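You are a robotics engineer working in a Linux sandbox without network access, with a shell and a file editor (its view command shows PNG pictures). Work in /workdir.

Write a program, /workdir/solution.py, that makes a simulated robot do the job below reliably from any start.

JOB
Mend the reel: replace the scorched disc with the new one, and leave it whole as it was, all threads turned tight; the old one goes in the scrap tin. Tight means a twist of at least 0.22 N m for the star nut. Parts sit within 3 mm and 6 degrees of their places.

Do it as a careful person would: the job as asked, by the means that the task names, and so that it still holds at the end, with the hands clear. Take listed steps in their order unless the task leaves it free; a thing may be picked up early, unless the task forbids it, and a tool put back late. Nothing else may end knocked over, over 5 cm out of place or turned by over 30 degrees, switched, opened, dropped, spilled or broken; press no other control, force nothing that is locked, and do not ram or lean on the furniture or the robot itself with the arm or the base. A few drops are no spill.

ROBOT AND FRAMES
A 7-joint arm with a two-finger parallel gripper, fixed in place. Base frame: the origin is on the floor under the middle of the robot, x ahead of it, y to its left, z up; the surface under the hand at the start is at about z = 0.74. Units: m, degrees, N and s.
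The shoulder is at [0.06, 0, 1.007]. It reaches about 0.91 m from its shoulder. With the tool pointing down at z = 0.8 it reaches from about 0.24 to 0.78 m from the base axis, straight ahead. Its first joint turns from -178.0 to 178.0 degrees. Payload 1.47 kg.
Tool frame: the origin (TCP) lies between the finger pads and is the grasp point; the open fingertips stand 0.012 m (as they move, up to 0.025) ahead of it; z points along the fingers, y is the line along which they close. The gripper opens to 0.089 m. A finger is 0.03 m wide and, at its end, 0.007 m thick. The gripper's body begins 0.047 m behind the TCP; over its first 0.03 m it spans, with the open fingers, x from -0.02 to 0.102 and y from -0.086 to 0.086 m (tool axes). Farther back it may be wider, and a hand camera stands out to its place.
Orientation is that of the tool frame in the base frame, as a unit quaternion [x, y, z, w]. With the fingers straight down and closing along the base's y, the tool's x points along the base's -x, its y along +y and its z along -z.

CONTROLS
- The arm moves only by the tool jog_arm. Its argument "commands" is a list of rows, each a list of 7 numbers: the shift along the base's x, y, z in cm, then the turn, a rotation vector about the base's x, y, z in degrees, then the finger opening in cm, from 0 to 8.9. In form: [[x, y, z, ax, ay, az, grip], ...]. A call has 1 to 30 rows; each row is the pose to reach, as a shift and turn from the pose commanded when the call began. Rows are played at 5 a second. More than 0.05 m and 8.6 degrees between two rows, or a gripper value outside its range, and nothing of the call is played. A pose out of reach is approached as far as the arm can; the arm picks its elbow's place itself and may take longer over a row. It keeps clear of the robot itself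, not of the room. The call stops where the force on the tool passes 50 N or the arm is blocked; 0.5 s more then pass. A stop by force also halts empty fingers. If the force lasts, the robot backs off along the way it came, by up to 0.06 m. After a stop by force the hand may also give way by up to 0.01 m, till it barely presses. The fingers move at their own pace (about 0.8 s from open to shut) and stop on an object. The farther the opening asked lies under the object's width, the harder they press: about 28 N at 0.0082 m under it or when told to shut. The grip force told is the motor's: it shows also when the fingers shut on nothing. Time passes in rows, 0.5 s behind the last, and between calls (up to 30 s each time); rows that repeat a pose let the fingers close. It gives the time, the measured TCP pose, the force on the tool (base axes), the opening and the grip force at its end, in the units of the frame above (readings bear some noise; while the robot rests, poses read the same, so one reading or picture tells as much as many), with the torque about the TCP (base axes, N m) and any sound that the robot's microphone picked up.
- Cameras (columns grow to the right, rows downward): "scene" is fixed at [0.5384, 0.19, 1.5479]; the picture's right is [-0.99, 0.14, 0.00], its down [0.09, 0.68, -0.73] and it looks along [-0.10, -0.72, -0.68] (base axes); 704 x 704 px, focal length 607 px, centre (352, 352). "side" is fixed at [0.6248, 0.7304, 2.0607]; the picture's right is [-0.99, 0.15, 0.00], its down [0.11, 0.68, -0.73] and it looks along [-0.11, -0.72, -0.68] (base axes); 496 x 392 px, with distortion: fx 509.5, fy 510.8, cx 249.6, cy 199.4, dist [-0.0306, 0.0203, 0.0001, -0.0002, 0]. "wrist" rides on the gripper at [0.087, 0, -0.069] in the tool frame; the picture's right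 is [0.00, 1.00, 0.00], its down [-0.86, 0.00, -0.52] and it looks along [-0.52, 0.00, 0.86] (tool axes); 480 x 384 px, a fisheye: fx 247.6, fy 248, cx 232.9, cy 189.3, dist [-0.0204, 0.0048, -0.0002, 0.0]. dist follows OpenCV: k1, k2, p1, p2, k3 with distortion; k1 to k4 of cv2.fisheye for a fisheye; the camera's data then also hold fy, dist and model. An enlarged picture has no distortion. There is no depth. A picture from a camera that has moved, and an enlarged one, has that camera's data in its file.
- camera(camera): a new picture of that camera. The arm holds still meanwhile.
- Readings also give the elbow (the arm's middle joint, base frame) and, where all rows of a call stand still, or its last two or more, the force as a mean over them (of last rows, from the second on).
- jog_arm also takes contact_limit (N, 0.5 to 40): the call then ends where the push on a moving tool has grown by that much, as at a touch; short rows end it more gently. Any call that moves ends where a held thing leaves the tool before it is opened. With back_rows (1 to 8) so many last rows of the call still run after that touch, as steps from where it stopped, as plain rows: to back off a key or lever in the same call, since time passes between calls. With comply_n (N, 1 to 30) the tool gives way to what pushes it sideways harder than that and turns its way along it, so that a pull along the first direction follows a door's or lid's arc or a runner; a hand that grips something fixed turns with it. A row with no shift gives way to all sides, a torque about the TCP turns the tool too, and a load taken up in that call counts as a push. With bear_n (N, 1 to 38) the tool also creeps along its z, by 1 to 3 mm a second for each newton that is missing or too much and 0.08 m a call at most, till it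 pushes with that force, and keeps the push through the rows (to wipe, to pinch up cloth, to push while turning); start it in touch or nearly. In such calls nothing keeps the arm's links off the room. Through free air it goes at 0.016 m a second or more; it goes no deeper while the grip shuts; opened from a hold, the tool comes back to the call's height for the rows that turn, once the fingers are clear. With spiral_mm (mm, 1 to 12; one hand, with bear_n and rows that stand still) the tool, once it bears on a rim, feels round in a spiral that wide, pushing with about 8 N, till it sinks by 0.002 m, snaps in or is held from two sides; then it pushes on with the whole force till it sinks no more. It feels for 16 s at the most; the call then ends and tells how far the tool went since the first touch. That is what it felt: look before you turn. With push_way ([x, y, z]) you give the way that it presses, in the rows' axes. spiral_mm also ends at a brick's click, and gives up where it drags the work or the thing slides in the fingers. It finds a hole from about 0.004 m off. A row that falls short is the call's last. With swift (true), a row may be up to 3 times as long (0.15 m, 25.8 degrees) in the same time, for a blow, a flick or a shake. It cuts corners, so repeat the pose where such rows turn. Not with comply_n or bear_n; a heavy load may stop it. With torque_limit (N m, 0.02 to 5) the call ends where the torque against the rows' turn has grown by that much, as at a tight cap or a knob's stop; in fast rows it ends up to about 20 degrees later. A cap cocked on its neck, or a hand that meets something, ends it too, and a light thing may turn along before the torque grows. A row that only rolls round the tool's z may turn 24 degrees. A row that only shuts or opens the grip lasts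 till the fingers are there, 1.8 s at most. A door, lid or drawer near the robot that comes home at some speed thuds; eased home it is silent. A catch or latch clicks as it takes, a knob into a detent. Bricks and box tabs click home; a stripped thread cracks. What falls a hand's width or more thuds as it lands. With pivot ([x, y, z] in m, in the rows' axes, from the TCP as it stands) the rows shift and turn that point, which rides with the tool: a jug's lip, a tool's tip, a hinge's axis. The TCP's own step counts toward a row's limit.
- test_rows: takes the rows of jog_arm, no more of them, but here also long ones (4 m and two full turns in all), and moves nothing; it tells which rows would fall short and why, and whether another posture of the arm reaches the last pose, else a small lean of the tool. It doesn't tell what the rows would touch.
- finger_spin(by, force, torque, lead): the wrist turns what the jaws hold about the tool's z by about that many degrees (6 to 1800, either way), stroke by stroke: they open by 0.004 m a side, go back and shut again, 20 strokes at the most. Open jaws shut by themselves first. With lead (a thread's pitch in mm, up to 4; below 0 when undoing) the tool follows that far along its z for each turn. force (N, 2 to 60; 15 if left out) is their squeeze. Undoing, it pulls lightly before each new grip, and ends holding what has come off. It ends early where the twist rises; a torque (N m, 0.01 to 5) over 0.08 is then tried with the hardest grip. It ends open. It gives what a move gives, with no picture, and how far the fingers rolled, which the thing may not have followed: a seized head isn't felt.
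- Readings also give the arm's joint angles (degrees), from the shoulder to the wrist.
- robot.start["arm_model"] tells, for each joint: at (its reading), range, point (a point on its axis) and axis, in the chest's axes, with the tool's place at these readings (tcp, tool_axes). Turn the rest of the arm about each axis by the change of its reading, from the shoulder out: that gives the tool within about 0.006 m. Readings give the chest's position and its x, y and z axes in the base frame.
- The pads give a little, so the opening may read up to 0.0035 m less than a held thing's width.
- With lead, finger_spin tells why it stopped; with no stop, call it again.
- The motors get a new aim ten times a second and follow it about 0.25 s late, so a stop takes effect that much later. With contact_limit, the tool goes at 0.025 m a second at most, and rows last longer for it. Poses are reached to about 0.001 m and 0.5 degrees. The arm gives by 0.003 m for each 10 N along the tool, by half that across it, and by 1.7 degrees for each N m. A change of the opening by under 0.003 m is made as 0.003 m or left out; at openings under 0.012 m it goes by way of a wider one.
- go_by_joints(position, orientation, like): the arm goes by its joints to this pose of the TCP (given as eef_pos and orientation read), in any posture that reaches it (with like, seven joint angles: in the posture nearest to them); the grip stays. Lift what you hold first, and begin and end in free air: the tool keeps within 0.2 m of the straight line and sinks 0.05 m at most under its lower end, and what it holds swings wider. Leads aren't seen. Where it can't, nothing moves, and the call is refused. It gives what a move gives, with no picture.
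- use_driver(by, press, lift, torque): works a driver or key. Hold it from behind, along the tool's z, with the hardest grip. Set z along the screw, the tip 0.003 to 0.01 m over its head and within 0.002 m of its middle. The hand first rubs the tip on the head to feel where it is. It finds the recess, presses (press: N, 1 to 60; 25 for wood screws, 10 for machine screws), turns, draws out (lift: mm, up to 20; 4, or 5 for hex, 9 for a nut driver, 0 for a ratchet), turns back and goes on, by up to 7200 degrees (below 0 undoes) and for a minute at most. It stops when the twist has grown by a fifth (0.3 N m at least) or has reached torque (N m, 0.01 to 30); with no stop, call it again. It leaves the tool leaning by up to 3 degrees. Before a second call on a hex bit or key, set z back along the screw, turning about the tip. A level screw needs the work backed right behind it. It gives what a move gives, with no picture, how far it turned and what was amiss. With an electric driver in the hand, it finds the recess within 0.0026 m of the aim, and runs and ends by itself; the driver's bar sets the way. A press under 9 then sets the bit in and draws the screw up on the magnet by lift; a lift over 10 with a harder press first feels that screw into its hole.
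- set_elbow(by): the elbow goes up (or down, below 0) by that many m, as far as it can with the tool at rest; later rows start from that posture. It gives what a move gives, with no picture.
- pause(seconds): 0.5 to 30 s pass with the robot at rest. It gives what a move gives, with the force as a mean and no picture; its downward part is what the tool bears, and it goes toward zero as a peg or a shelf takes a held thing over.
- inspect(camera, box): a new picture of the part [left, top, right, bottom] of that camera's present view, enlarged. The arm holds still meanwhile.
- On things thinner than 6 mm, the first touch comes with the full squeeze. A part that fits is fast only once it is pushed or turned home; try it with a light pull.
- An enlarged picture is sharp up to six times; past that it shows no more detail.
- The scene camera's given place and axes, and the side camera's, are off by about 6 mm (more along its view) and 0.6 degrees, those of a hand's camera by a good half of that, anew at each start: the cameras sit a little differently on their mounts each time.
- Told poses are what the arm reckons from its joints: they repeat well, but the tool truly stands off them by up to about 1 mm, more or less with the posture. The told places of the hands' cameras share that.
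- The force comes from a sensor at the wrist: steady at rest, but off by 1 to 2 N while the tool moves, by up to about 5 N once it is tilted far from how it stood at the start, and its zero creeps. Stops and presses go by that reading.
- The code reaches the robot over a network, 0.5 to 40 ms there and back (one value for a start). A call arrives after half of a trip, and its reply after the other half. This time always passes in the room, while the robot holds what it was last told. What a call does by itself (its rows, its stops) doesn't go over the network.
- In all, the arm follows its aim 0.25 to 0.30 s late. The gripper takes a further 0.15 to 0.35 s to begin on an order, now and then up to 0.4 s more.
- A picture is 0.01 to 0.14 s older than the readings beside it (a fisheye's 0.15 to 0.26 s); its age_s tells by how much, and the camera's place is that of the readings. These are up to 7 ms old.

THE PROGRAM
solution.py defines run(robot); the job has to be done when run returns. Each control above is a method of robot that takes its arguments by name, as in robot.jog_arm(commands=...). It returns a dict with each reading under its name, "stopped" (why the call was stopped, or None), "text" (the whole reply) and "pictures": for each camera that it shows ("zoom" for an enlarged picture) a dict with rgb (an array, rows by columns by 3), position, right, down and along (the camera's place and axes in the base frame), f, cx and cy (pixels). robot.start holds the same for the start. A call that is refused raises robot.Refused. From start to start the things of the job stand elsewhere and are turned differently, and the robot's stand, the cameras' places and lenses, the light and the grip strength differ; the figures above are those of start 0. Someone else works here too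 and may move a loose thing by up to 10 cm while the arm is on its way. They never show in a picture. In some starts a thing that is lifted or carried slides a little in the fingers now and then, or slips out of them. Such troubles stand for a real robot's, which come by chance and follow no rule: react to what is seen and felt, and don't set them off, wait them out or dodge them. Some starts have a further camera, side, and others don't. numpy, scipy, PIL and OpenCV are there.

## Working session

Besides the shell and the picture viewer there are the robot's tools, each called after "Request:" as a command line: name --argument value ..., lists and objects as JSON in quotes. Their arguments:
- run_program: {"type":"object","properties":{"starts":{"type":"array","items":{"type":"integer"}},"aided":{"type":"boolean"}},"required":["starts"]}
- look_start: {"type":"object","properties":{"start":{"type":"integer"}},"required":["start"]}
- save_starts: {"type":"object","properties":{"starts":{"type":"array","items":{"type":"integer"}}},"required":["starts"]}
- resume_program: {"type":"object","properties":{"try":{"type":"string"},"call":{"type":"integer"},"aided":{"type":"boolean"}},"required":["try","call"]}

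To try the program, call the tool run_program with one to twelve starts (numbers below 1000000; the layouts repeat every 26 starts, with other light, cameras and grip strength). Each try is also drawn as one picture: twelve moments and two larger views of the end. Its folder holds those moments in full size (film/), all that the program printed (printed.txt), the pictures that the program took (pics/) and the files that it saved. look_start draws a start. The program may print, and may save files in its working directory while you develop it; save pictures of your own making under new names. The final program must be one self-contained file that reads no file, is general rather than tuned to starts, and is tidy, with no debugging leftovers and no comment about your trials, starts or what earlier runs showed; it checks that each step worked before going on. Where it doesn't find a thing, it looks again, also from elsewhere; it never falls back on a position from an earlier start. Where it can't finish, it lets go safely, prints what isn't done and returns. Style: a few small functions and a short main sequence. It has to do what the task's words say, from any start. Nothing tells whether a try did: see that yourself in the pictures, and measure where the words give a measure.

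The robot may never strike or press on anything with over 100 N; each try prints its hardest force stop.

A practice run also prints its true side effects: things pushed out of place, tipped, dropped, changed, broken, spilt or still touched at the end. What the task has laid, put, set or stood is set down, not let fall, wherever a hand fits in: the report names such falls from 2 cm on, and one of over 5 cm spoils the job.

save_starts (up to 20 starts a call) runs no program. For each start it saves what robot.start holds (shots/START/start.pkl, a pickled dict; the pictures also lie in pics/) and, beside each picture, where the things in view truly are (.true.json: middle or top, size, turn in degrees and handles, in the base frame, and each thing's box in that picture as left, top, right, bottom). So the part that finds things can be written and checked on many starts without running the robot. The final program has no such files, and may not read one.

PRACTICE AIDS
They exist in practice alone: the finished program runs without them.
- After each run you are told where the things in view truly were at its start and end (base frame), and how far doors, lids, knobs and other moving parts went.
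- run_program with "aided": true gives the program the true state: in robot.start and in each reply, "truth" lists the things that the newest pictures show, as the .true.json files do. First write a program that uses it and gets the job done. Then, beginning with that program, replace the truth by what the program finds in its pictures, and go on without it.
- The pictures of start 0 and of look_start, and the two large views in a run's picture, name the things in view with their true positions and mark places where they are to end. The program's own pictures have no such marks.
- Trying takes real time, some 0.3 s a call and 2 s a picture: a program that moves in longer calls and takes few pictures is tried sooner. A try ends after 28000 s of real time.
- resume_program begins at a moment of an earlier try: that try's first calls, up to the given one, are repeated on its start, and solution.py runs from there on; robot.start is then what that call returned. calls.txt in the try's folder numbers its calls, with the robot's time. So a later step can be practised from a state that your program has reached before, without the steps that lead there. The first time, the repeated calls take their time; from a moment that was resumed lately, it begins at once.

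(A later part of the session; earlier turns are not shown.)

```bash
cd /workdir; cat src/d_job.py
```

```text
# ---------------------------------------------------------------- the bench

class Bench:
    """Where the reel stands, and where each loose thing was last seen."""

    def __init__(self, nut, knobs):
        self.axis = point(nut.at, TABLE)
        self.back = bearing(nut.at) + wrap(knobs + 90 - bearing(nut.at), 180)
        self.home = down(self.back + 90)
        self.seen = {part.name: self.seat(part) for part in (SPRING, COLLAR, SPOOL, OLD_DISC)}
        self.seen[NUT.name] = nut
        self.blocked = []

    def seat(self, part):
        return Pose(self.axis + part.seat * UP, spin(self.back + 90))

    def on_spindle(self, pose):
        return apart(pose.at, self.axis) < 0.005

    def lowest(self, part, pose):
        """The height of a part's top face when it rests at that place with no other part in its way."""
        return TABLE + (part.seat if self.on_spindle(pose) else part.height)

    def open_to_hand(self, at):
        """Whether a place is in reach and clear of the leaflet behind the reel."""
        behind, beside, _ = spin(-self.back).apply(at - self.axis)
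        return 0.25 < apart(at, SHOULDER) < 0.9 and (behind < 0.13 or abs(beside) > 0.17)

    def obstacles(self, but):
        """Points on the upper edges of everything but that part."""
        ring = flat(np.exp(1j * ANGLES))
        board = ring / np.maximum(abs(ring[:, :1]) / 0.092, abs(ring[:, 1:2]) / 0.08) + [0.015, 0, 0.02]
        points = [self.axis + spin(self.back).apply(board), self.axis + 0.06 * ring + 0.032 * UP,
                  self.axis + 0.005 * ring + NUT.seat * UP]
        for part in (NUT, SPRING, COLLAR, FLANGE, OLD_DISC, NEW_DISC, TIN):
            pose = self.seen.get(part.name)
            if pose and part.name != but.name:
                points.append(pose.at + pose.rot.apply(ring * part.outline[:, None]))
        return np.concatenate(points)

    def free_spot(self, part):
        """The nearest clear place for a part on the robot's side of the reel."""
        room = 0.05 + (FLANGE if part is SPOOL else part).outline.max()
        offsets = np.mgrid[-0.25:0.001:0.01, -0.25:0.251:0.01, 0:1].reshape(3, -1).T
        spots = self.axis + spin(self.back).apply(offsets)
        gaps = apart(spots[:, None], np.vstack([self.obstacles(part), *self.blocked])).min(1)
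        distance, far = apart(spots, self.axis), apart(spots, SHOULDER)
        cost = distance + 10 * np.maximum(room - gaps, 0) + (distance < 0.1) + (far < 0.36) + (far > 0.66)
        return Pose(spots[cost.argmin()] + part.height * UP, spin(self.back + 90))

    def grip_turn(self, part, pose):
        """The tool's orientation for taking a part there, with fingers and body clear of the rest."""
        period = 180 if part is SPOOL else part.period or 10
        first = heading(pose.rot) if period > 10 else self.back + 90
        turns = [down(yaw) for yaw in first + np.arange(0, 360, period)]
        if self.on_spindle(pose):
            return min(turns, key=lambda rot: (rot * self.home.inv()).magnitude())
        at = pose.at + grasp_depth(part) * UP
        others = self.obstacles(part) - at

        def cost(rot):
            x, y, z = rot.inv().apply(others).T
            fingers = np.hypot(np.maximum(abs(x) - 0.015, 0), np.maximum(abs(y) - part.width / 2 - 0.02, 0))
            body = np.hypot(np.maximum(abs(x - 0.045) - 0.065, 0), np.maximum(abs(y) - 0.086, 0))
            pinch = (np.maximum(0.01 - fingers, 0) * (z < 0.03)).max()
            bump = (np.maximum(0.02 - body, 0) * (z < -0.035)).max()
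            corners = at + rot.apply([[a, b, -0.047] for a in (-0.03, 0.11) for b in (-0.086, 0.086)])
            behind = max(0, spin(-self.back).apply(corners - self.axis)[:, 0].max() - 0.11)
            awkward = (abs(wrist_angle(at, rot)) > 160) + (not reaches(at + 0.05 * UP, rot))
            unusual = 0.005 * (180 - slant(rot) + (rot * self.home.inv()).magnitude())
            return 20 * (pinch + bump) + behind + awkward + unusual

        leans = [0] if reaches(at + 0.05 * UP, self.home) else range(-24, 25, 2)
        return min((down(heading(rot), lean) for rot in turns for lean in leans), key=cost)


# ---------------------------------------------------------------- finding

def over_bench(arm, towards):
    """Bring the hand high over the bench at that bearing."""
    arm.unfold(point(SHOULDER + spin(towards).apply([0.48, 0, 0]), 1.05), down(towards + 90))


def reel_guesses(arm):
    """Places where the cameras show something like the spool, with the arm in one place after another."""
    for towards in (None, 0, -45, 45):
        if towards is not None:
            over_bench(arm, towards)
        middle = point(SHOULDER + [0.4, 0, 0], TABLE + FLANGE.seat)
        found = [match(arm.picture(camera), FLANGE, middle, 0.65) for camera in arm.cameras]
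        yield from (pose.at for pose in sorted(found, key=lambda pose: -pose.score)
                    if pose.score > 0.4 and 0.4 < apart(pose.at, SHOULDER) < 0.8)


def survey(arm):
    """Find the reel, and calibrate the hand camera on its nut from two opposite sides."""
    for guess in reel_guesses(arm):
        over_bench(arm, bearing(guess))
        arm.move(within_reach(point(guess, TABLE + 0.23), arm.rot), grip=0.089)
        pic = arm.picture(centre=point(guess, TABLE + NUT.seat), half=0.1)
        nut = match(pic, NUT, point(guess, TABLE + NUT.seat), 0.08)
        if nut.score < 0.6:
            continue
        spool = point(nut.at, TABLE + SPOOL.seat)
        views, home = [], Bench(nut, knob_line(pic, spool)).home
        for height, side in ((0.06, 180), (0.012, 180), (0.012, 0), (0.06, 0)):
            arm.move(nut.at + height * UP, spin(side) * home, roll=20 if len(views) == 2 else 8)
            views.append(arm.picture(centre=nut.at, half=0.05))
        mount, nut = fit_mount(views, refine(pic, NUT, nut))
        if nut.score > 0.5:
            arm.mount = mount
            return Bench(nut, knob_line(remount(views[-1], mount), point(nut.at, TABLE + SPOOL.seat)))
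        arm.shift(0.05)
    raise Trouble("the reel was not found")


def glance(bench, pics, parts):
    """Note where these pictures show these things on the bench."""
    for part in parts:
        pose = best(match(pic, part, bench.axis + part.height * UP, 0.5) for pic in pics)
        if pose.score > 0.7 and bench.open_to_hand(pose.at):
            bench.seen[part.name] = pose


def guesses(arm, bench, part):
    """Places to look for a thing: where it was last, then what the cameras show from several sides."""
    if part.name in bench.seen:
        yield bench.seen[part.name]
    last = bench.seen.get(part.name, bench.seat(part)).at
    around = [bench.axis + spin(bench.back).apply([-0.1, beside, 0]) for beside in (-0.25, 0, 0.25)]
    for place, side in [(last, 90), (last, -90)] + [(place, side) for place in around for side in (90, -90)]:
        arm.travel(point(place, TABLE + 0.28), down(bearing(place) + side), None if arm.held else 0.089)
        for camera in arm.cameras:
            pic = arm.picture(camera)
            found = [pose for lift in (0.005, 0.06)
                     for pose in islice(matches(pic, part, point(place, TABLE + part.height + lift), 0.35), 4)
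                     if pose.score > 0.55 and bench.open_to_hand(pose.at)]
            yield from sorted(found, key=lambda pose: -pose.score)[:2]


def sightings(arm, bench, part):
    """Hover over each guess in turn; where the thing is in sight, yield its rough pose."""
    for guess in guesses(arm, bench, part):
        rot = bench.grip_turn(arm.held or part, guess)
        arm.travel(point(guess.at, max(guess.at[2] + 0.11, CRUISE)), rot, None if arm.held else 0.089)
        pic = arm.picture(centre=guess.at, half=0.11)
        heights = TABLE + part.height + np.arange(0, 0.005 if part is TIN else 0.12, 0.01)
        pose = best(match(pic, part, point(guess.at, z), 0.08) for z in heights)
        if pose.score > 0.5 and bench.open_to_hand(pose.at):
            yield turned(pic, part, pose)


def turned(pic, part, pose):
    """The pose with the spool's turn read from its knobs."""
    if part is not SPOOL:
        return pose
    return pose._replace(rot=spin(knob_line(pic, pose.at) - heading(pose.rot)) * pose.rot)


def close_look(arm, bench, part, rough):
    """A part's exact pose from close above a rough one; None if it is not there after all."""
    arm.travel(rough.at + 0.055 * UP, bench.grip_turn(part, rough), part.width + 0.02)
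    pic = arm.picture(centre=rough.at, half=0.055)
    pose = best(match(pic, part, rough.at + dz * UP, 0.025) for dz in np.arange(-0.02, 0.021, 0.005))
    at = refine(pic, part, pose, 0.005).at
    places = [on_sight_line(pic, at, TABLE + level + part.height) for level in LEVELS]
    if apart(passing(pic, at, bench.axis), bench.axis) < 0.002:
        places.insert(0, passing(pic, at, bench.axis))
    at = next((place for place in places if abs(place[2] - at[2]) < 0.0075), at)
    pose = match(pic, part, at, 0.003)
    if pose.score < 0.5 or at[2] < bench.lowest(part, pose) - 0.004:
        return None
    return turned(pic, part, refine(pic, part, pose))


def find(arm, bench, part):
    """Hover over a part, wherever it now is, and return its pose."""
    for rough in sightings(arm, bench, part):
        pose = close_look(arm, bench, part, rough)
        if pose:
            bench.seen[part.name] = pose
            return pose
    raise Trouble(f"the {part.name} was not found")


def find_tin(arm, bench):
    for pose in sightings(arm, bench, TIN):
        bench.seen[TIN.name] = pose
        return pose
    raise Trouble("the scrap tin was not found")


# ---------------------------------------------------------------- handling

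def close_on(arm, part):
    arm.move(grip=part.width - 0.01, hold=1)
    if abs(arm.reading["opening"] - part.width) > 0.004:
        let_go(arm, part)
        raise Slip(f"the fingers missed the {part.name}")
    arm.held = part


def let_go(arm, part):
    arm.held = None
    arm.move(grip=part.width + 0.016)


def take(arm, bench, part):
    """Find a part, grip it and lift it free."""
    pose = find(arm, bench, part)
    if bench.on_spindle(pose):
        pose = pose._replace(at=point(bench.axis, pose.at[2]))
    rot = bench.grip_turn(part, pose)
    at = pose.at - rot.apply(grasp_depth(part) * UP)
    arm.travel(at + 0.03 * UP, rot, part.width + 0.016)
    if arm.move(at, pace=0.005, contact_limit=4):
        arm.shift(0.0015)
        if arm.at[2] - at[2] > part.bite:
            raise Slip(f"something is in the way of the {part.name}")
    close_on(arm, part)
    if part is NUT and bench.on_spindle(pose):
        unscrew(arm, bench)
    elif arm.shift(0.02, pace=0.005, contact_limit=12):
        arm.move(at)
        let_go(arm, part)
        raise Slip(f"the {part.name} did not come up")


def in_hand(arm, part):
    """The held part's pose in the tool frame."""
    at, rot = arm.measured()
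    top = at + rot.apply(grasp_depth(part) * UP)
    pic = arm.picture(centre=top, half=0.048 if part is SPOOL else part.outline.max() + 0.012)
    guess = match(pic, part, top, 0.015)
    pose = refine(pic, part, guess, 0.0005, 0.1)
    if np.linalg.norm(pose.at - top) > 0.0012:
        pose = refine(pic, part, guess, 0.005, 0.2)
    pose = turned(pic, part, pose)
    at, rot = arm.measured()
    return Pose(rot.inv().apply(pose.at - at), rot.inv() * pose.rot, pose.score)


def bring(arm, part, top, rot):
    """Hold the part level over a place, its top face at `top`. Returns its pose in the tool frame."""
    arm.travel(top - rot.apply(grasp_depth(part) * UP), rot)
    held = in_hand(arm, part)
    if slant(rot * held.rot) > 2:
        rot = Rot.align_vectors([UP], [(rot * held.rot).apply(UP)])[0] * rot
    if part is SPOOL:
        rot = spin(wrap(heading(rot) - heading(rot * held.rot), 180)) * rot
    arm.move(top - rot.apply(held.at), rot)
    return held


def gap_over(arm, held, height):
    """How far the held part's top face is over that height."""
    at, rot = arm.measured()
    return (at + rot.apply(held.at))[2] - height


def lower(arm, held, height):
    """Lower the held part till it rests, and tell how far its top face then is over `height`."""
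    arm.shift(-gap_over(arm, held, height) - 0.008, pace=0.005, contact_limit=3)
    return gap_over(arm, held, height)


def lay(arm, bench, part, spot, rot):
    """Set the held part down on a spot, and return where it is then seen."""
    held = bring(arm, part, spot.at + 0.03 * UP, rot)
    if lower(arm, held, spot.at[2]) > 0.007:
        bench.blocked.append(spot.at)
        raise Slip(f"the {part.name} came down on something")
    return leave(arm, bench, part, spot)


def leave(arm, bench, part, place):
    """Let go of a part that rests at its place, and return where it is then seen."""
    let_go(arm, part)
    bench.seen[part.name] = place._replace(rot=spin(heading(arm.rot)))
    arm.travel(point(arm.at, max(CRUISE, arm.at[2] + 0.04)), arm.rot)
    return find(arm, bench, part)


def park(arm, bench, part):
    if bench.on_spindle(lay(arm, bench, part, bench.free_spot(part), bench.home)):
        raise Slip(f"the {part.name} is still on the spindle")


def scrap(arm, bench, part):
    spot = Pose(point(find_tin(arm, bench).at, TABLE + TIN_FLOOR + part.height), spin(0))
    pose = lay(arm, bench, part, spot, bench.grip_turn(part, spot))
    tin = find_tin(arm, bench)
    if (abs(tin.rot.inv().apply(pose.at - tin.at)[:2]) > [0.045, 0.03]).any() or pose.at[2] > spot.at[2] + 0.006:
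        raise Slip(f"the {part.name} is not in the tin")


def check_seat(bench, part, pose):
    seat = bench.seat(part)
    askew = part is SPOOL and abs(wrap(heading(pose.rot) - heading(seat.rot), 180)) > 4
    if np.linalg.norm(pose.at - seat.at) > 0.003 or askew:
        raise Slip(f"the {part.name} does not sit in its place")


def over_spindle(arm, bench, part, rot):
    return bring(arm, part, bench.axis + (NUT.seat + part.height + 0.008) * UP, rot)


def slide_on(arm, held, height):
    """Lower the held part along the spindle to that height, feeling for the way where it catches."""
    gap = lower(arm, held, height)
    for _ in range(3):
        if gap > 0.002:
            arm.move(hold=1, bear_n=5, spiral_mm=3)
            gap = lower(arm, held, height)
    if gap > 0.006:
        raise Slip(f"the {arm.held.name} stuck {1000 * gap:.0f} mm too high")


def fit(arm, bench, part):
    seat = bench.seat(part)
    slide_on(arm, over_spindle(arm, bench, part, bench.home), seat.at[2])
    check_seat(bench, part, leave(arm, bench, part, seat))


# ---------------------------------------------------------------- the thread

def turn_nut(arm, to, middle=grasp_depth(NUT) * UP, **options):
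    """Turn the nut about its `middle` in the tool frame to a wrist angle, following the thread."""
    turn = wrist_angle(arm.at, arm.rot) - to
    rot = spin(turn) * arm.rot
    at = arm.at + arm.rot.apply(middle) - rot.apply(middle) + turn / 360 * PITCH * UP
    return arm.move(at, rot, pivot=middle, **options)


def regrip(arm, bench, to):
    """Open, roll back by whole flats to about that wrist angle, and close on the nut again."""
    let_go(arm, NUT)
    turn = 60 * np.round((wrist_angle(arm.at, arm.rot) - to) / 60)
    arm.move(point(bench.axis, arm.at[2]), down(heading(arm.rot) + turn), roll=20)
    close_on(arm, NUT)


def nut_is_caught(arm):
    """Whether the thread holds the nut against a light pull; a free nut comes up by 12 mm."""
    at = arm.at
    caught = bool(arm.shift(0.012, pace=0.002, contact_limit=4))
    if caught:
        arm.move(at)
    return caught


def unscrew(arm, bench):
    for _ in range(16):
        if not nut_is_caught(arm):
            return
        regrip(arm, bench, STROKE / 2)
        turn_nut(arm, -STROKE / 2, roll=20)
    let_go(arm, NUT)
    raise Trouble("the star nut does not come off")


def twist(arm):
    return np.mean([arm.call("pause", seconds=0.5)["torque"][2] for _ in range(4)])


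def tighten(arm, zero):
    """Turn the nut on in small steps while the wrist can; tell whether it then holds the twist asked."""
    while wrist_angle(arm.at, arm.rot) < STROKE / 2 + 20:
        turn_nut(arm, wrist_angle(arm.at, arm.rot) + 4)
        if arm.reading["torque"][2] - zero > 1.3 * TIGHT:
            if twist(arm) - zero > TIGHT or arm.reading["opening"] > NUT.width + 0.0015:
                return True
    return False


def screw_on(arm, bench, part):
    held = over_spindle(arm, bench, part, down(bearing(bench.axis) + STROKE / 2))
    if np.linalg.norm(held.at[:2]) > 0.0025 or 180 - slant(held.rot) > 4:
        raise Slip("the star nut sits askew in the fingers")
    zero = twist(arm)
    slide_on(arm, held, TABLE + NUT.seat + THREAD)
    turn_nut(arm, STROKE / 2, held.at, roll=12)
    if not nut_is_caught(arm):
        raise Slip("the star nut did not catch the thread")
    bench.seen[NUT.name] = bench.seat(NUT)
    for _ in range(16):
        regrip(arm, bench, -STROKE / 2)
        if turn_nut(arm, STROKE / 2, roll=15, torque_limit=0.15) and tighten(arm, zero):
            return check_seat(bench, part, leave(arm, bench, part, bench.seat(part)))
    let_go(arm, part)
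    raise Trouble("the star nut does not get tight")


# ---------------------------------------------------------------- the job

STEPS = [(NUT, park), (SPRING, park), (COLLAR, park), (SPOOL, park), (OLD_DISC, scrap),
         (NEW_DISC, fit), (SPOOL, fit), (COLLAR, fit), (SPRING, fit), (NUT, screw_on)]


def shift_part(arm, bench, part, put):
    """Take a part and put it somewhere. After a slip, set it down if need be and take it afresh."""
    for _ in range(TRIES):
        try:
            if arm.held and put is not park:
                park(arm, bench, part)
            if not arm.held:
                take(arm, bench, part)
            return put(arm, bench, part)
        except Slip as slip:
            print(f"{slip}; trying again")
            if isinstance(slip, Drop):
                bench.seen[part.name] = Pose(point(arm.at, TABLE + part.height), spin(heading(arm.rot)))
    raise Trouble(f"the {part.name} could not be put in place")


def withdraw(arm, bench):
    """Set down what is still held, and take the hand clear."""
    try:
        if arm.held:
            park(arm, bench, arm.held)
    except Trouble:
        if arm.held:
            arm.shift(-0.25, pace=0.005, contact_limit=3)
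            let_go(arm, arm.held)
    arm.move(within_reach(point(arm.at, TABLE + 0.25), arm.rot))


def run(robot):
    arm, bench, steps = Arm(robot), None, list(STEPS)
    try:
        bench = survey(arm)
        glance(bench, robot.start["pictures"].values(), (TIN, NEW_DISC))
        while steps:
            shift_part(arm, bench, *steps[0])
            steps.pop(0)
        print("The reel is mended, and the scorched disc is in the scrap tin.")
    except (Trouble, robot.Refused) as trouble:
        print(f"Stopped: {trouble}. Not done:", "; ".join(f"{put.__name__} the {part.name}" for part, put in steps))
    withdraw(arm, bench)
```

```bash
cd /workdir; cat src/z_dev.py; cat dev/lib.py; cat show.sh; cat dev/x_drop.py; cat dev/t5.py; ls dev runs | head -150
```

```text
# ======== development harness ========
import pickle, time, traceback, sys as _sys
np.set_printoptions(precision=4, suppress=True, linewidth=200)
_OUT = []; _print = print
def print(*a, **k):
    line = ' '.join(str(x) for x in a); _OUT.append(line)
    if 'trying again' in line or line.startswith(('Stopped', 'The reel')): _print(_STATE['n'], line)
_TR = []; _LOG = []; _STATE = {'n': 0, 'truth': {}, 'reply': None}
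def _fmt(v):
    if isinstance(v, Pose): return 'Pose(%s ypr=%s s=%.2f)' % (np.round(v.at * 1000, 1), None if v.rot is None else np.round(v.rot.as_euler('ZYX', degrees=True), 1), v.score)
    if isinstance(v, Part): return v.name
    if isinstance(v, Rot): return 'R%s' % np.round(v.as_euler('ZYX', degrees=True), 1)
    if isinstance(v, (Arm, Bench, dict)): return '.'
    if isinstance(v, (tuple, list)): return '(' + ','.join(_fmt(x) for x in v) + ')'
    if hasattr(v, 'gi_frame'): return '..'
    if isinstance(v, float): return '%.4f' % v
    return getattr(v, '__name__', None) or str(v)
def _traced(name):
    f = globals()[name]
    def g(*a, **k):
        if name in ('shift_part', 'unscrew', 'survey'): print('=====', name, _fmt(a))
        r = f(*a, **k)
        print('   >', name, _fmt([x for x in a if not isinstance(x, (Arm, Bench, dict))]), '->', _fmt(r))
        return r
    g.__name__ = name
    globals()[name] = g
class _Proxy:
    def __init__(s, robot): s.robot = robot; s.start = robot.start; s.Refused = robot.Refused; _STATE['reply'] = robot.start
    def __getattr__(s, name):
        def f(**k):
            r = getattr(s.robot, name)(**k); _STATE['n'] += 1
            info = {a: b for a, b in k.items() if a not in ('commands', 'orientation', 'position', 'like')}
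            if 'commands' in k: info['rows'] = len(k['commands']); info['last'] = np.round(k['commands'][-1], 2).tolist()
            if 'eef_pos' in r: _STATE['reply'] = r; _TR.append(dict(n=_STATE['n'], t=r['t'], p=r['eef_pos'], q=r['orientation'], o=r['opening'], truth=r.get('truth')))
            if r.get('pictures'):
                for c, pic in r['pictures'].items():
                    _LOG.append(dict(n=_STATE['n'], cam=k.get('camera'), pic=pic, p=_STATE['reply']['eef_pos'], q=_STATE['reply']['orientation'], opening=_STATE['reply']['opening'], truth=r.get('truth'), who=_sys._getframe(3).f_code.co_name))
            if 'eef_pos' in r and name not in ('camera', 'inspect'):
                print(_STATE['n'], 't%.0f' % r['t'], name, info, 'p', np.round(np.array(r['eef_pos']) * 1000, 1), 'yaw %.1f' % heading(Rot.from_quat(r['orientation'])), 'j7', r['joint angles'][6], 'F', r.get('mean force', r['ft_force']), 'Tz', r['torque'][2], 'o', r['opening'], r['stopped'] or '', ' '.join(l for l in r['text'].split('\n') if not l.startswith(('t:','eef_pos','orientation','ft_force','mean force','torque','opening','grasp_force','joint','elbow','chest','stopped'))))
            else: print(_STATE['n'], name, info)
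            for t in r.get('truth') or []:
                c = t.get('centre', t.get('top')); key = (tuple(c), t.get('yaw'), t.get('tilt'))
                if _STATE['truth'].get(t['name']) != key and (r.get('pictures') or r.get('opening', 0) > 0.04 or r.get('stopped')):
                    _STATE['truth'][t['name']] = key; print('      T', t['name'], c, 'yaw', t.get('yaw'), 'tilt', t.get('tilt'), t.get('foot_top_z'))
            return r
        return f
for _n in ('survey', 'best', 'refine', 'fit_mount', 'knob_line', 'crossing', 'close_look', 'find_tin', 'in_hand', 'lower', 'twist', 'nut_is_caught', 'shift_part'):
    if _n in globals(): _traced(_n)
_run = run
def run(robot):
    try:
        _run(_Proxy(robot))
    except Exception:
        _print(traceback.format_exc()); print(traceback.format_exc())
    finally:
        for e in _LOG: e['pic'] = {k: (cv2.imencode('.png', v)[1] if k == 'rgb' else v) for k, v in e['pic'].items()}
        open('trace.txt', 'w').write('\n'.join(_OUT) + '\n')
        pickle.dump(_TR, open('tr.pkl', 'wb'))
        pickle.dump(_LOG, open('log.pkl', 'wb'))
import sys,time,glob,pickle,json,re; sys.path.insert(0,'/workdir')
exec(''.join(open(f'/workdir/src/{f}.py').read() for f in('a_head','b_vision','c_arm','d_job')))
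from mont import mont
np.set_printoptions(precision=2,suppress=True,linewidth=200)
P={'star nut':NUT,'spring pack':SPRING,'thrust collar':COLLAR,'reel spool':SPOOL,'scorched disc':OLD_DISC,'new disc':NEW_DISC}
def load(run):
    L=pickle.load(open(glob.glob(f'/workdir/runs/{run}*/log.pkl')[0],'rb'))
    for e in L:
        e['pic']['rgb']=cv2.imdecode(e['pic']['rgb'],1)
        if e['q'] is not None: e['pic']['tool']=Rot.from_quat(e['q'])
        else:
            y=e['pic']['right']; a=e['pic']['along']; d=e['pic']['down']
            M=Rot.align_vectors([y,d,a],[[0,1,0],[-.857,0,-.515],[-.515,0,.857]])[0]; e['pic']['tool']=M; e['p']=e['pic']['position']-M.apply([.087,0,-.069])
    return {e['n']:e for e in L}

def mount_of(run):
    d=glob.glob(f'/workdir/runs/{run}*')[0]
    t=open(d+'/trace.txt').read() if glob.glob(d+'/trace.txt') else open(d+'/printed.txt').read()
    m=re.findall(r'> fit_mount.*-> \(\[([^\]]*)\]',t)
    return np.array(m[-1].split(),float)
def true_top(e,name):
    for t in e['truth'] or []:
        if t['name']==name:
            c=t.get('centre',t.get('top')); z=t['foot_top_z'][1]-(0.012 if name=='reel spool' else 0)
            return np.array([c[0],c[1],z]),t
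    return None,None
def sheet(items,cols=3,size=520,out='/workdir/pics/m.png'):
    ims=[]
    for run,n in items:
        if run not in _C: _C[run]=load(run)
        im=np.ascontiguousarray(_C[run][n]['pic']['rgb'][...,::-1]); cv2.putText(im,f'{run[4:]} {n}',(3,14),0,0.5,(0,255,0),1); ims.append(im)
    mont(ims,out,cols,size)
_C={}
#!/bin/bash
# show.sh run : compact log
sed -e "s/stopped in row \([0-9]*\): the force on the tool changed.*/CONTACT row \1/; s/stopped in row \([0-9]*\): the torque grew.*/TORQUE row \1/; s/jog_arm //; s/'//g; s/ypr=//g; s/-0\.0,/0,/g; s/ 0\.0,/ 0,/g; s/\[0\.0,/[0,/g; s/{seconds: 0.5} //" $1/trace.txt | cut -c1-${2:-230}


def _truth(arm, name):
    for cam in ('wrist', 'scene', 'side'):
        if cam not in arm.cameras: continue
        r = arm.call('camera', camera=cam)
        for t in r['truth']:
            if t['name'] == name: return t
def _job(robot):
    arm = Arm(robot); bench = survey(arm)
    glance(bench, robot.start["pictures"].values(), (TIN, NEW_DISC))
    rng = np.random.default_rng(int(abs(robot.start['eef_pos'][0]) * 1e5))
    global find
    def find(arm, bench, part):
        pose = bench.seen[part.name]; rot = bench.grip_turn(part, pose)
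        arm.travel(pose.at + 0.055 * UP, rot, part.width + .02); return pose
    out = []
    for part, name in ((NUT, 'star nut'), (SPRING, 'spring pack'), (COLLAR, 'thrust collar'), (SPOOL, 'reel spool'), (OLD_DISC, 'scorched disc'), (NEW_DISC, 'new disc')):
        if part is NEW_DISC:
            t = [t for t in robot.start['truth'] if t['name'] == name]
            if not t: break
            bench.seen[part.name] = Pose(point(t[0]['centre'], TABLE + part.height), spin(0))
        for k in range(4):
            try:
                take(arm, bench, part)
                h = CRUISE + .03 * (part is SPOOL); a, b = point(bench.axis, h), point(bench.free_spot(part).at, h)
                if k % 2: a, b = b, a
                arm.travel(a, bench.home)
                n = int(np.ceil(np.linalg.norm(b - a) / .04)); r0 = rng.integers(0, n + 2)
                rows = [[*(100 * (b - a) * min(1, (i + 1) / n)), 0, 0, 0, 100 * (part.width + (0.008 if i >= r0 - 1 else -.01))] for i in range(n + 3)]
                arm.held = None; arm.call('jog_arm', commands=np.array(rows).tolist()); arm.at = b; arm.grip = part.width + .008
                arm.call('pause', seconds=2); arm.travel(point(bench.axis + spin(bench.back).apply([-.08, 0, 0]), 1.0), bench.home, .089)
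                t = _truth(arm, name)
            except Trouble as e:
                out.append(f'{name}: {e}'); 
                if arm.held: let_go(arm, part)
                break
            if t is None: out.append(f'{name} k{k} r{r0}/{n} unseen'); bench.seen.pop(part.name); break
            c = np.array(t['centre']); rel = spin(-bench.back).apply(c - bench.axis)
            out.append(f"{name} k{k} r{r0}/{n} at {np.round(rel * 1000)} tilt {t['tilt']} pic {_STATE['n']}")
            top = t['foot_top_z'][1] - .012 * (part is SPOOL)
            bench.seen[part.name] = Pose(point(c, top), spin(t['yaw']))
            if 3 < t['tilt'] < 177 or (t['tilt'] > 90 and part in (SPOOL, NUT)) or not bench.open_to_hand(c) or apart(c, bench.axis) > .3:
                arm.travel(point(c, max(top + .11, CRUISE)), bench.home); arm.picture(centre=point(c, top), half=.11)
                if apart(c, bench.axis) < .02: break
                break
        else:
            try:
                take(arm, bench, part); park(arm, bench, part)
            except Trouble as e: out.append(str(e))
    open('drops.txt', 'w').write('\n'.join(out) + '\n')
_run = _job
exec(open('/workdir/dev/lib.py').read())
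D=[]
for s in (0,3,4,5,6,7,8,9):
    run=f'015_start{s}'; L=load(run); m=mount_of(run)
    txt=open(f'/workdir/runs/{run}/printed.txt').read().split('\n')
    n=None
    for l in txt:
        g=re.match(r'(\d+) inspect',l)
        if g: n=int(g.group(1))
        g=re.match(r'   > (look|in_hand) \(([a-z ]+)',l)
        if g and 'tin' not in g.group(2):
            name={'spool':'reel spool'}.get(g.group(2),g.group(2))
            top,t=true_top(L[n],name)
            if top is not None: D.append(dict(run=run,n=n,kind=g.group(1),name=name,top=top,t=t,pic=remount(L[n]['pic'],m),p=L[n]['p']))
pickle.dump(D,open('/workdir/dev/D.pkl','wb')); print(len(D))
for d in D:
    if d['kind']!='look' or (d['run'][-1]=='7' and d['n']>240): continue
    part=P[d['name']]; pic=d['pic']; top=d['top']
    if np.linalg.norm((top-d['p'])[:2])>0.04: continue
    ray=top-pic['position']; ray/=-ray[2]
    sc=[match(pic,part,top-ray*dz,0.01).score for dz in (-.02,-.01,-.005,0,.005,.01,.02)]
    g=match(pic,part,top,0.01)
    r=refine(pic,part,g,0.01,0.001); r2=refine(pic,part,g,0.01,0.2)
    print(d['run'][-1],d['n'],d['name'][:8].ljust(8),'z%.3f'%top[2],np.array(sc),'| dz %.1f s %.2f'%(1000*(r.at-top)[2],r.score),'| dz %.1f tilt %.1f s %.2f'%(1000*(r2.at-top)[2],np.degrees(np.arccos(r2.rot.apply(UP)[2])),r2.score))
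dev:
D.pkl
base.py
cal2.pkl
col.py
e1.py
e2.py
e3.py
e4.py
e5.py
e6.py
e7.py
e8.py
e9.py
geo.py
lay.py
lib.py
m1.py
m2.py
slips.py
src_v1
t1.py
t2.py
t3.py
t4.py
t5.py
t6.py
v1.py
x_drop.py

runs:
003_start2
004_start2
005_start2
006_start2
007_start2
008_start2
009_start2
010_start2
011_start2
012_start2
013_start0
013_start1
014_start1
015_start0
015_start3
015_start4
015_start5
015_start6
015_start7
015_start8
015_start9
016_start10
016_start11
016_start7
017_start12
017_start13
017_start14
017_start15
017_start16
017_start17
017_start18
017_start19
018_start1
018_start13
018_start19
018_start22
018_start23
018_start3
018_start4
018_start9
```

View /workdir/start0/pics/000_scene.png

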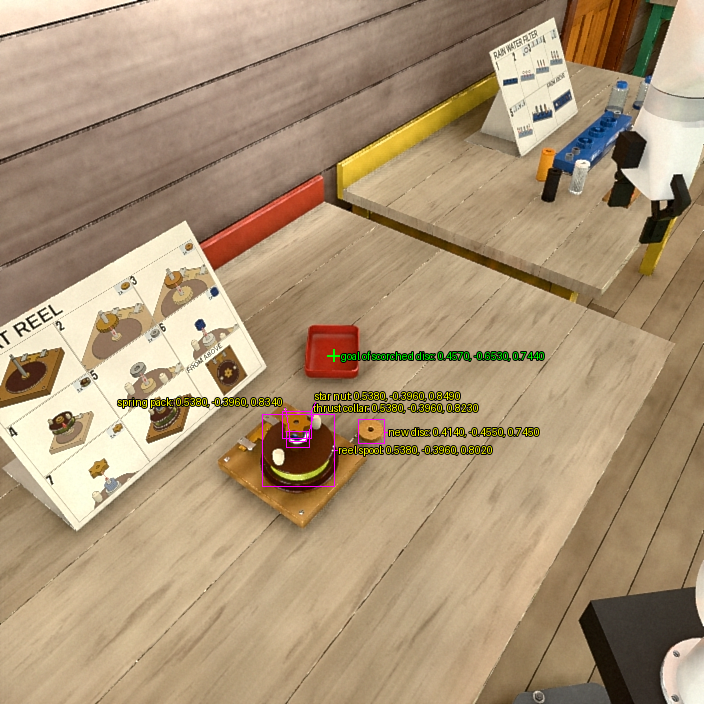

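```bash
cd /workdir; for d in runs/018_*; do echo $d; cat $d/drops.txt; done; ls runs/017_start17; cat runs/017_start17/printed.txt | head -50; nproc; free -g
```

```text
runs/018_start1
star nut k0 r3/4 at [-102.   35.    8.] tilt 180 pic 94
spring pack k0 r0/4 at [-94.  -7.   7.] tilt 0 pic 110
spring pack: something is in the way of the spring pack
thrust collar k0 r5/4 at [-72. 156.   5.] tilt 0 pic 129
thrust collar k1 r3/4 at [-32.  15.  71.] tilt 180 pic 143
thrust collar: something is in the way of the thrust collar
reel spool: the fingers missed the spool
scorched disc: something is in the way of the scorched disc
new disc k0 r0/5 at [-203. -129.    5.] tilt 0 pic 174
new disc: the fingers missed the new disc
runs/018_start13
star nut k0 r5/4 at [-81. 100.   8.] tilt 180 pic 94
spring pack k0 r4/4 at [-176.  -13.   12.] tilt 90 pic 110
thrust collar k0 r5/5 at [-152. -108.    5.] tilt 0 pic 126
thrust collar k1 r5/5 at [-37. -31.  71.] tilt 180 pic 139
thrust collar: the fingers missed the thrust collar
reel spool k0 r5/6 at [-150. -122.   28.] tilt 0 pic 160
reel spool k1 r0/6 at [-136. -104.   34.] tilt 6 pic 174
scorched disc k0 r6/5 at [-181.   83.    5.] tilt 0 pic 190
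scorched disc k1 r6/5 at [ 0. -1. 46.] tilt 0 pic 203
scorched disc k2 r6/5 at [-201.   78.    5.] tilt 180 pic 216
scorched disc k3 r0/5 at [-96.  47.   5.] tilt 180 pic 230
something is in the way of the scorched disc
new disc k0 r3/4 at [  10. -163.    5.] tilt 0 pic 250
new disc k1 r4/4 at [-76. 161.   5.] tilt 0 pic 264
new disc k2 r0/4 at [ -10. -197.    5.] tilt 180 pic 278
new disc k3 r0/4 at [  -9. -223.    5.] tilt 180 pic 292
runs/018_start19
star nut k0 r1/4 at [-141.    1.    8.] tilt 180 pic 94
spring pack k0 r0/4 at [  8. 200.   7.] tilt 0 pic 110
spring pack k1 r1/4 at [ 6. 95.  7.] tilt 0 pic 124
spring pack: something is in the way of the spring pack
thrust collar k0 r5/5 at [-64. 157.   5.] tilt 0 pic 143
thrust collar k1 r6/5 at [-1. -0. 83.] tilt 0 pic 156
thrust collar k2 r5/5 at [-62. 151.   5.] tilt 0 pic 169
thrust collar k3 r0/5 at [-41. 104.   5.] tilt 0 pic 182
reel spool k0 r0/6 at [-24.  14.  97.] tilt 62 pic 213
scorched disc: something is in the way of the scorched disc
new disc: the way was cut short (stopped in row 2: the held thing left the tool; the commanded pose is now the measured one)
runs/018_start22
star nut k0 r1/4 at [-325.  -76.   20.] tilt 90 pic 94
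spring pack k0 r3/4 at [-104.   -1.    7.] tilt 0 pic 110
spring pack k1 r1/4 at [-127.  -22.    7.] tilt 0 pic 124
spring pack k2 r5/4 at [-133.   -8.    7.] tilt 0 pic 138
spring pack k3 r4/4 at [-1.  0. 95.] tilt 0 pic 152
thrust collar k0 r6/5 at [ -72. -147.    5.] tilt 0 pic 184
thrust collar k1 r6/5 at [-1.  0. 83.] tilt 0 pic 198
thrust collar k2 r1/5 at [ -38. -144.    5.] tilt 0 pic 211
thrust collar k3 r0/5 at [ -15. -222.    5.] tilt 0 pic 225
reel spool k0 r6/6 at [-112.  200.   28.] tilt 0 pic 257
reel spool: the spool left the fingers
scorched disc k0 r0/5 at [-229.  -51.    5.] tilt 0 pic 278
scorched disc k1 r5/5 at [-1.  0. 46.] tilt 0 pic 292
scorched disc k2 r0/5 at [-26. -23.  42.] tilt 26 pic 305
new disc k0 r3/5 at [-132.  -80.    5.] tilt 0 pic 322
new disc k1 r3/5 at [-138.   43.    5.] tilt 0 pic 336
new disc k2 r4/5 at [-135.  -81.    5.] tilt 0 pic 350
new disc k3 r2/5 at [-86. -30.  19.] tilt 45 pic 363
runs/018_start23
star nut k0 r0/4 at [-125.   24.    8.] tilt 0 pic 94
star nut k1 r4/4 at [-126.  -25.    8.] tilt 0 pic 108
star nut k2 r4/4 at [-194.  -85.    8.] tilt 180 pic 122
spring pack k0 r1/4 at [-39.   1.  73.] tilt 0 pic 138
spring pack: something is in the way of the spring pack
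thrust collar: the fingers missed the thrust collar
reel spool: something is in the way of the spool
scorched disc: something is in the way of the scorched disc
new disc k0 r3/4 at [-128.   -0.    5.] tilt 0 pic 173
new disc k1 r0/4 at [-94.  16.  16.] tilt 32 pic 187
runs/018_start3
runs/018_start4
star nut k0 r1/4 at [-41.   2.  74.] tilt 0 pic 94
star nut: something is in the way of the star nut
spring pack k0 r2/4 at [-153.   20.    7.] tilt 0 pic 113
spring pack k1 r1/4 at [-186.  -20.   12.] tilt 90 pic 127
thrust collar k0 r3/5 at [-161.   31.    5.] tilt 0 pic 143
thrust collar k1 r2/5 at [-143.   36.    5.] tilt 180 pic 157
thrust collar k2 r5/5 at [-180.   52.    5.] tilt 180 pic 171
thrust collar k3 r4/5 at [-128.   76.    5.] tilt 0 pic 185
reel spool: something is in the way of the spool
scorched disc: something is in the way of the scorched disc
new disc k0 r4/4 at [   2. -166.    5.] tilt 0 pic 226
new disc k1 r2/4 at [  -8. -167.    5.] tilt 180 pic 240
new disc k2 r1/4 at [-19. -24.  85.] tilt 45 pic 254
runs/018_start9
star nut k0 r4/4 at [-273.   -1.    8.] tilt 0 pic 94
star nut k1 r0/4 at [-124.   23.    8.] tilt 0 pic 108
star nut k2 r3/4 at [-106.   18.    8.] tilt 180 pic 122
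spring pack k0 r1/4 at [-43. -19.  73.] tilt 0 pic 138
spring pack: something is in the way of the spring pack
thrust collar k0 r5/4 at [-41. 150.   5.] tilt 0 pic 157
thrust collar: the fingers missed the thrust collar
reel spool k0 r0/6 at [-239. -132.   27.] tilt 154 pic 177
scorched disc k0 r6/5 at [ -92. -144.    5.] tilt 0 pic 193
scorched disc k1 r1/5 at [   7. -140.    5.] tilt 180 pic 207
scorched disc k2 r2/5 at [-54. -99.  22.] tilt 90 pic 221
new disc k0 r5/5 at [  -0. -197.    5.] tilt 0 pic 238
new disc k1 r6/5 at [ 0. -0. 46.] tilt 0 pic 251
new disc k2 r5/5 at [   6. -201.    5.] tilt 0 pic 264
new disc k3 r2/5 at [ -13. -252.    5.] tilt 180 pic 278
calls.txt
film
film.png
log.pkl
pics
printed.txt
solution.py
tr.pkl
trace.txt
94 the star nut left the fingers; trying again
129 the star nut left the fingers; trying again
203 the spring pack left the fingers; trying again
351 the new disc does not sit in its place; trying again
361 the new disc left the fingers; trying again
490 the star nut did not catch the thread; trying again
595 the star nut sits askew in the fingers; trying again
597 the star nut left the fingers; trying again
625 the star nut did not catch the thread; trying again
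677 the star nut sits askew in the fingers; trying again
950 Stopped: the star nut was not found. Not done: screw_on the star nut
2
               total        used        free      shared  buff/cache   available
Mem:               3           0           3           0           0           3
Swap:              0           0           0cat: runs/018_start3/drops.txt: No such file or directory
```

```bash
cd /workdir; cat dev/slips.py; python3 dev/slips.py 017_start17 017_start12; ./show.sh runs/017_start17 200 | grep -n -B7 "left the fingers" | grep -v "  T " | cut -c1-200
```

```text
exec(open('/workdir/dev/lib.py').read())
# the pose of each part relative to the tool whenever it changes while it is held; moves of parts that are not held
for run in sys.argv[1:]:
    TR=pickle.load(open(glob.glob(f'/workdir/runs/{run}*/tr.pkl')[0],'rb')); print('==',run)
    last={}; lastw={}
    for e in TR:
        R=Rot.from_quat(e['q'])
        for t in e['truth'] or []:
            if 'centre' not in t: continue
            c=np.array(t['centre']); n=t['name']; rel=R.inv().apply(c-e['p'])
            held=n in P and abs(e['o']-P[n].width)<.004 and np.linalg.norm(rel)<.05 and abs(rel[2]-grasp_depth(P[n])-P[n].height/2)<.02
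            if held:
                if n in last and (np.linalg.norm(rel-last[n][0])>.0018 or abs(t['tilt']-last[n][1])>2):
                    print(e['n'],'t%.0f'%e['t'],n,'slide',np.round((rel-last[n][0])*1000,1),'rel',np.round(rel*1000,1),'tilt',last[n][1],'->',t['tilt'],'tooltilt %.0f'%(180-slant(R)),'z',c[2])
                    last[n]=(rel,t['tilt'])
                last.setdefault(n,(rel,t['tilt']))
            else:
                was=last.pop(n,None)
                if n in lastw and (np.linalg.norm(c-lastw[n][0])>.004 or abs(t['tilt']-lastw[n][1])>3): print(e['n'],'t%.0f'%e['t'],n,'FELL' if was is not None else 'MOVED',np.round(lastw[n][0]*1000),'(call %d)'%lastw[n][2],'->',np.round(c*1000),'tilt',t['tilt'],'tcp',np.round(np.array(e['p'])*1000))
            lastw[n]=(c,t['tilt'],e['n'])
== 017_start17
37 t47 star nut slide [-2.9 -0.5 -0.2] rel [-0.9 -0.9 18.3] tilt 0 -> 0 tooltilt 0 z 0.85
43 t58 star nut slide [-2.5 -0.5  0.1] rel [-0.6 -0.8 18.9] tilt 0 -> 0 tooltilt 0 z 0.851
49 t68 star nut slide [-2.5 -0.4 -0.2] rel [-0.5 -1.  18.2] tilt 0 -> 0 tooltilt 0 z 0.852
55 t79 star nut slide [-2.4 -0.5  1. ] rel [ 0.  -0.8 19.2] tilt 0 -> 0 tooltilt 0 z 0.852
61 t89 star nut slide [-2.4 -0.7 -0.1] rel [-0.8 -1.1 19.4] tilt 0 -> 0 tooltilt 0 z 0.853
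67 t100 star nut slide [-2.3 -0.5 -0.1] rel [-0.2 -0.9 18.8] tilt 0 -> 0 tooltilt 0 z 0.854
73 t110 star nut slide [-2.6 -0.4  0.2] rel [-0.4 -0.9 18.9] tilt 0 -> 0 tooltilt 0 z 0.855
79 t121 star nut slide [-2.5 -0.5 -0. ] rel [-0.5 -0.9 18.3] tilt 0 -> 0 tooltilt 0 z 0.856
85 t131 star nut slide [-2.7 -0.3  0.2] rel [-0.5 -0.8 18.9] tilt 0 -> 0 tooltilt 0 z 0.857
91 t142 star nut slide [-2.6 -0.4  0.7] rel [-0.8 -0.9 18.6] tilt 0 -> 1 tooltilt 0 z 0.857
94 t147 star nut FELL [660. 301. 887.] (call 93) -> [535. 331. 748.] tilt 180 tcp [509. 298. 905.]
129 t188 star nut FELL [536. 331. 887.] (call 128) -> [522. 309. 748.] tilt 180 tcp [515. 306. 905.]
144 t208 star nut slide [-1.   2.2 -0.3] rel [-2.1  0.8 18.7] tilt 180 -> 180 tooltilt 0 z 0.778
146 t209 star nut slide [-0. -1.  0.] rel [-2.2 -0.2 18.7] tilt 180 -> 177 tooltilt 3 z 0.78
203 t278 spring pack FELL [660. 300. 855.] (call 202) -> [660. 300. 835.] tilt 0 tcp [659. 303. 905.]
295 t396 scorched disc slide [ 2.4  0.8 -0.3] rel [ 1.3  1.1 21.6] tilt 0 -> 0 tooltilt 0 z 0.883
296 t400 scorched disc slide [ 0.2 -2.3 -0.2] rel [ 1.5 -1.2 21.4] tilt 0 -> 0 tooltilt 0 z 0.883
320 t427 new disc MOVED [566.  79. 745.] (call 318) -> [576.  96. 745.] tilt 0 tcp [566.  81. 805.]
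321 t428 new disc MOVED [576.  96. 745.] (call 320) -> [606. 141. 745.] tilt 0 tcp [566.  81. 805.]
372 t485 new disc slide [-0.2 -0.1  2.8] rel [-1.8  0.  25.8] tilt 0 -> 1 tooltilt 0 z 0.867
451 t590 spring pack slide [-2.1  1.8  0.9] rel [-1.   0.9 21.3] tilt 0 -> 0 tooltilt 0 z 0.884
489 t639 star nut slide [2.2 0.5 0.4] rel [-3.7 -0.4 18.4] tilt 180 -> 179 tooltilt 2 z 0.849
492 t647 star nut slide [-2.3  1.   1.2] rel [-6.   0.6 19.6] tilt 179 -> 179 tooltilt 0 z 0.885
496 t650 star nut slide [-0.1 -0.8  1. ] rel [-6.1 -0.2 20.6] tilt 179 -> 176 tooltilt 5 z 0.776
588 t756 star nut slide [-0.4 -0.8 -1.5] rel [-6.5 -0.9 19. ] tilt 176 -> 180 tooltilt 0 z 0.748
597 t766 star nut FELL [661. 299. 887.] (call 596) -> [532. 290. 748.] tilt 180 tcp [510. 299. 906.]
621 t793 star nut slide [-1.  -0.2 -0.8] rel [-2.1 -1.4 17.7] tilt 180 -> 176 tooltilt 0 z 0.862
622 t811 star nut slide [0.3 0.2 0.8] rel [-1.8 -1.2 18.5] tilt 176 -> 180 tooltilt 1 z 0.849
624 t817 star nut slide [ 2.8  0.3 -0.4] rel [ 1.  -0.9 18.1] tilt 180 -> 180 tooltilt 1 z 0.849
627 t825 star nut slide [-3.4  1.5 -0.1] rel [-2.4  0.5 18. ] tilt 180 -> 180 tooltilt 0 z 0.882
677 t881 star nut slide [ 0.2  0.  -0.3] rel [-7.7 -1.2 18.4] tilt 180 -> 177 tooltilt 3 z 0.872
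679 t884 star nut slide [-0.3  1.8  0. ] rel [-8.   0.6 18.4] tilt 177 -> 180 tooltilt 0 z 0.887
== 017_start12
152 t212 thrust collar MOVED [576. 148. 745.] (call 150) -> [630. 123. 745.] tilt 0 tcp [576. 149. 806.]
242 t314 new disc FELL [660.   0. 870.] (call 241) -> [660.   0. 786.] tilt 0 tcp [661.   0. 816.]
138-90 t139 {rows: 2, last: [0, 0, 0, 0, 0, 0, 2.9]} p [659.6 301.9 874.9] yaw -93.2 j7 114.3 F [0.19, -0.13, 0.03] Tz 0.02 o 0.0391  
139-91 t142 {rows: 12, last: [0, 0, 0.08, 0, 0, -120.0, 2.9]} p [659.8 301.2 875.6] yaw 146.8 j7 -110.3 F [0.8, -2.6, -0.2] Tz 0.01 o 0.0391  
140-92 t144 {contact_limit: 4, rows: 7, last: [0, 0, 1.2, 0, 0, 0, 2.9]} p [659.  301.7 887.6] yaw 146.6 j7 -110.4 F [-0.1, -0.3, -0.7] Tz 0.0 o 0.0391  
141-   > nut_is_caught () -> False
142-93 t145 {rows: 1, last: [0, 0, 1.71, 0, 0, 0, 2.9]} p [659.7 301.6 905.5] yaw 146.6 j7 -110.7 F [-0.1, -0.1, -0.4] Tz 0.01 o 0.0391  
143-94 t147 {rows: 7, last: [-15.0, -0.32, 0, 0, 0, -55.51, 2.9]} p [509.1 298.4 904.8] yaw 91.3 j7 -51.9 F [-0.1, -0.2, -0.1] Tz 0.0 o 0.0293 stopped in row 7: the held thing left the tool; the comma
145:the star nut left the fingers; trying again
--
188-124 t180 {rows: 1, last: [-0.08, -0.1, -1.45, 0, 0, 1.49, 5.5]} p [533.8 332.7 796.6] yaw 156.5 j7 -107.5 F [0, -0.4, -0.1] Tz 0.01 o 0.0543  
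189-125 t182 {contact_limit: 4, rows: 7, last: [0, 0, -3.0, 0, 0, 0, 5.5]} p [533.6 333.1 766.1] yaw 156.5 j7 -106.3 F [0, -0.4, -0.3] Tz 0.0 o 0.0543  
190-126 t183 {rows: 2, last: [0, 0, 0, 0, 0, 0, 2.9]} p [533.6 333.  766.1] yaw 156.5 j7 -106.3 F [-0.15, -0.47, -0.08] Tz 0.0 o 0.0391  
191-127 t185 {contact_limit: 12, rows: 5, last: [0, 0, 2.0, 0, 0, 0, 2.9]} p [533.9 333.1 786.4] yaw 156.5 j7 -107.1 F [0, -0.3, -0.9] Tz 0.0 o 0.0391  
192-128 t186 {rows: 3, last: [0, 0, 11.85, 0, 0, 0, 2.9]} p [534.2 333.  905. ] yaw 156.5 j7 -111.1 F [0.2, -0.2, -0.9] Tz 0.01 o 0.0391  
193-129 t188 {rows: 9, last: [-2.44, -3.41, 0, 0, 0, -65.28, 2.9]} p [515.2 305.8 905.3] yaw 104.7 j7 -64.3 F [-0.4, -0.2, -0.2] Tz 0.01 o 0.0285 stopped in row 8: the held thing left the tool; the co
195:the star nut left the fingers; trying again
--
299-   > refine (spring pack,Pose([659.8 301.9 841.3] [0. 0. 0.] s=0.69)) -> Pose([659.8 301.9 841.2] [-0. -0.  0.] s=0.66)
300-   > close_look (spring pack,Pose([659.6 298.1 833.5] [0. 0. 0.] s=0.74)) -> Pose([659.8 301.9 841.2] [-0. -0.  0.] s=0.66)
301-199 t272 {rows: 1, last: [0, 0.38, -0.28, 0, 0, 0, 4.0]} p [659.3 302.2 885.8] yaw 91.5 j7 -58.4 F [0.2, -0.6, -0.1] Tz 0.01 o 0.0399  
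302-200 t274 {contact_limit: 4, rows: 7, last: [0, 0, -3.0, 0, 0, 0, 4.0]} p [659.6 302.  855.6] yaw 91.5 j7 -58.1 F [0.2, -0.7, -0.1] Tz 0.0 o 0.0399  
303-201 t275 {rows: 2, last: [0, 0, 0, 0, 0, 0, 1.4]} p [659.6 302.  855.5] yaw 91.5 j7 -58.1 F [0.08, -0.63, -0.15] Tz 0.01 o 0.0239  
304-202 t277 {contact_limit: 12, rows: 5, last: [0, 0, 2.0, 0, 0, 0, 1.4]} p [660.1 302.1 875.6] yaw 91.3 j7 -58.3 F [0, -0.6, -0.9] Tz 0.0 o 0.0239  
305-203 t278 {rows: 1, last: [0, 0, 2.93, 0, 0, 0, 1.4]} p [658.9 302.6 905. ] yaw 91.5 j7 -58.6 F [-0.3, -0.6, -0.2] Tz 0.0 o 0.0141 stopped in row 1: the held thing left the tool; the commanded pose
306:the spring pack left the fingers; trying again
--
577-   > refine (new disc,Pose([660.4 308.7 800. ] [0. 0. 0.] s=0.64),0.0050) -> Pose([660.1 302.  791.8] [ 0. -0.  0.] s=0.54)
578-   > refine (new disc,Pose([661.2 303.  791.8] [0. 0. 0.] s=0.54)) -> Pose([660.1 301.9 791.7] [ 0. -0.  0.] s=0.50)
579-   > close_look (new disc,Pose([660.4 306.5 800. ] [0. 0. 0.] s=0.73)) -> Pose([660.1 301.9 791.7] [ 0. -0.  0.] s=0.50)
580-358 t468 {rows: 1, last: [-0.08, -0.46, -1.53, 0, 0, 0, 6.0]} p [659.3 301.7 839.7] yaw 91.1 j7 -57.1 F [0.2, -0.9, -0.8] Tz 0.01 o 0.0597  
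581-359 t470 {contact_limit: 4, rows: 7, last: [0, 0, -3.0, 0, 0, 0, 6.0]} p [659.7 301.1 809.9] yaw 91.1 j7 -56.7 F [0.4, -1.1, -0.6] Tz 0.01 o 0.0597  
582-360 t471 {rows: 2, last: [0, 0, 0, 0, 0, 0, 3.4]} p [659.7 301.1 810. ] yaw 91.1 j7 -56.7 F [0.35, -0.99, -0.86] Tz 0.01 o 0.0433  
583-361 t473 {contact_limit: 12, rows: 5, last: [0, 0, 2.0, 0, 0, 0, 3.4]} p [659.8 301.3 829.8] yaw 91.1 j7 -57.0 F [0.5, -1.3, -0.9] Tz 0.01 o 0.0334 stopped in row 5: the held thing left the tool; 
584:the new disc left the fingers; trying again
--
957-   > refine (star nut,Pose([661.5 302.1 881.4] [30.  0.  0.] s=0.48),0.0050,0.2000) -> Pose([663.5 300.8 880.9] [30.4  2.   1.8] s=0.49)
958-   > in_hand (star nut) -> Pose([-3.7  0.6 10.5] [ 116.2   -1.9 -178.3] s=0.49)
959-595 t763 {rows: 1, last: [-0.38, 0.16, -0.02, -0.52, -2.49, 0, 2.9]} p [655.8 303.5 891.2] yaw 146.5 j7 -110.0 F [0.3, -0.5, -2.0] Tz 0.01 o 0.0391  
960-the star nut sits askew in the fingers; trying again
961-596 t764 {rows: 1, last: [0, 0, 1.37, 0, 0, 0, 2.9]} p [656.  303.4 905.4] yaw 146.6 j7 -110.4 F [-0.1, -0.8, -1.5] Tz 0.02 o 0.0391  
962-597 t766 {rows: 8, last: [-14.61, -0.48, 0, 1.68, 2.04, -55.5, 2.9]} p [509.9 298.9 905.7] yaw 91.1 j7 -52.6 F [0.3, -0.7, -1.5] Tz 0.0 o 0.0289 stopped in row 8: the held thing left the tool; the
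964:the star nut left the fingers; trying again
```

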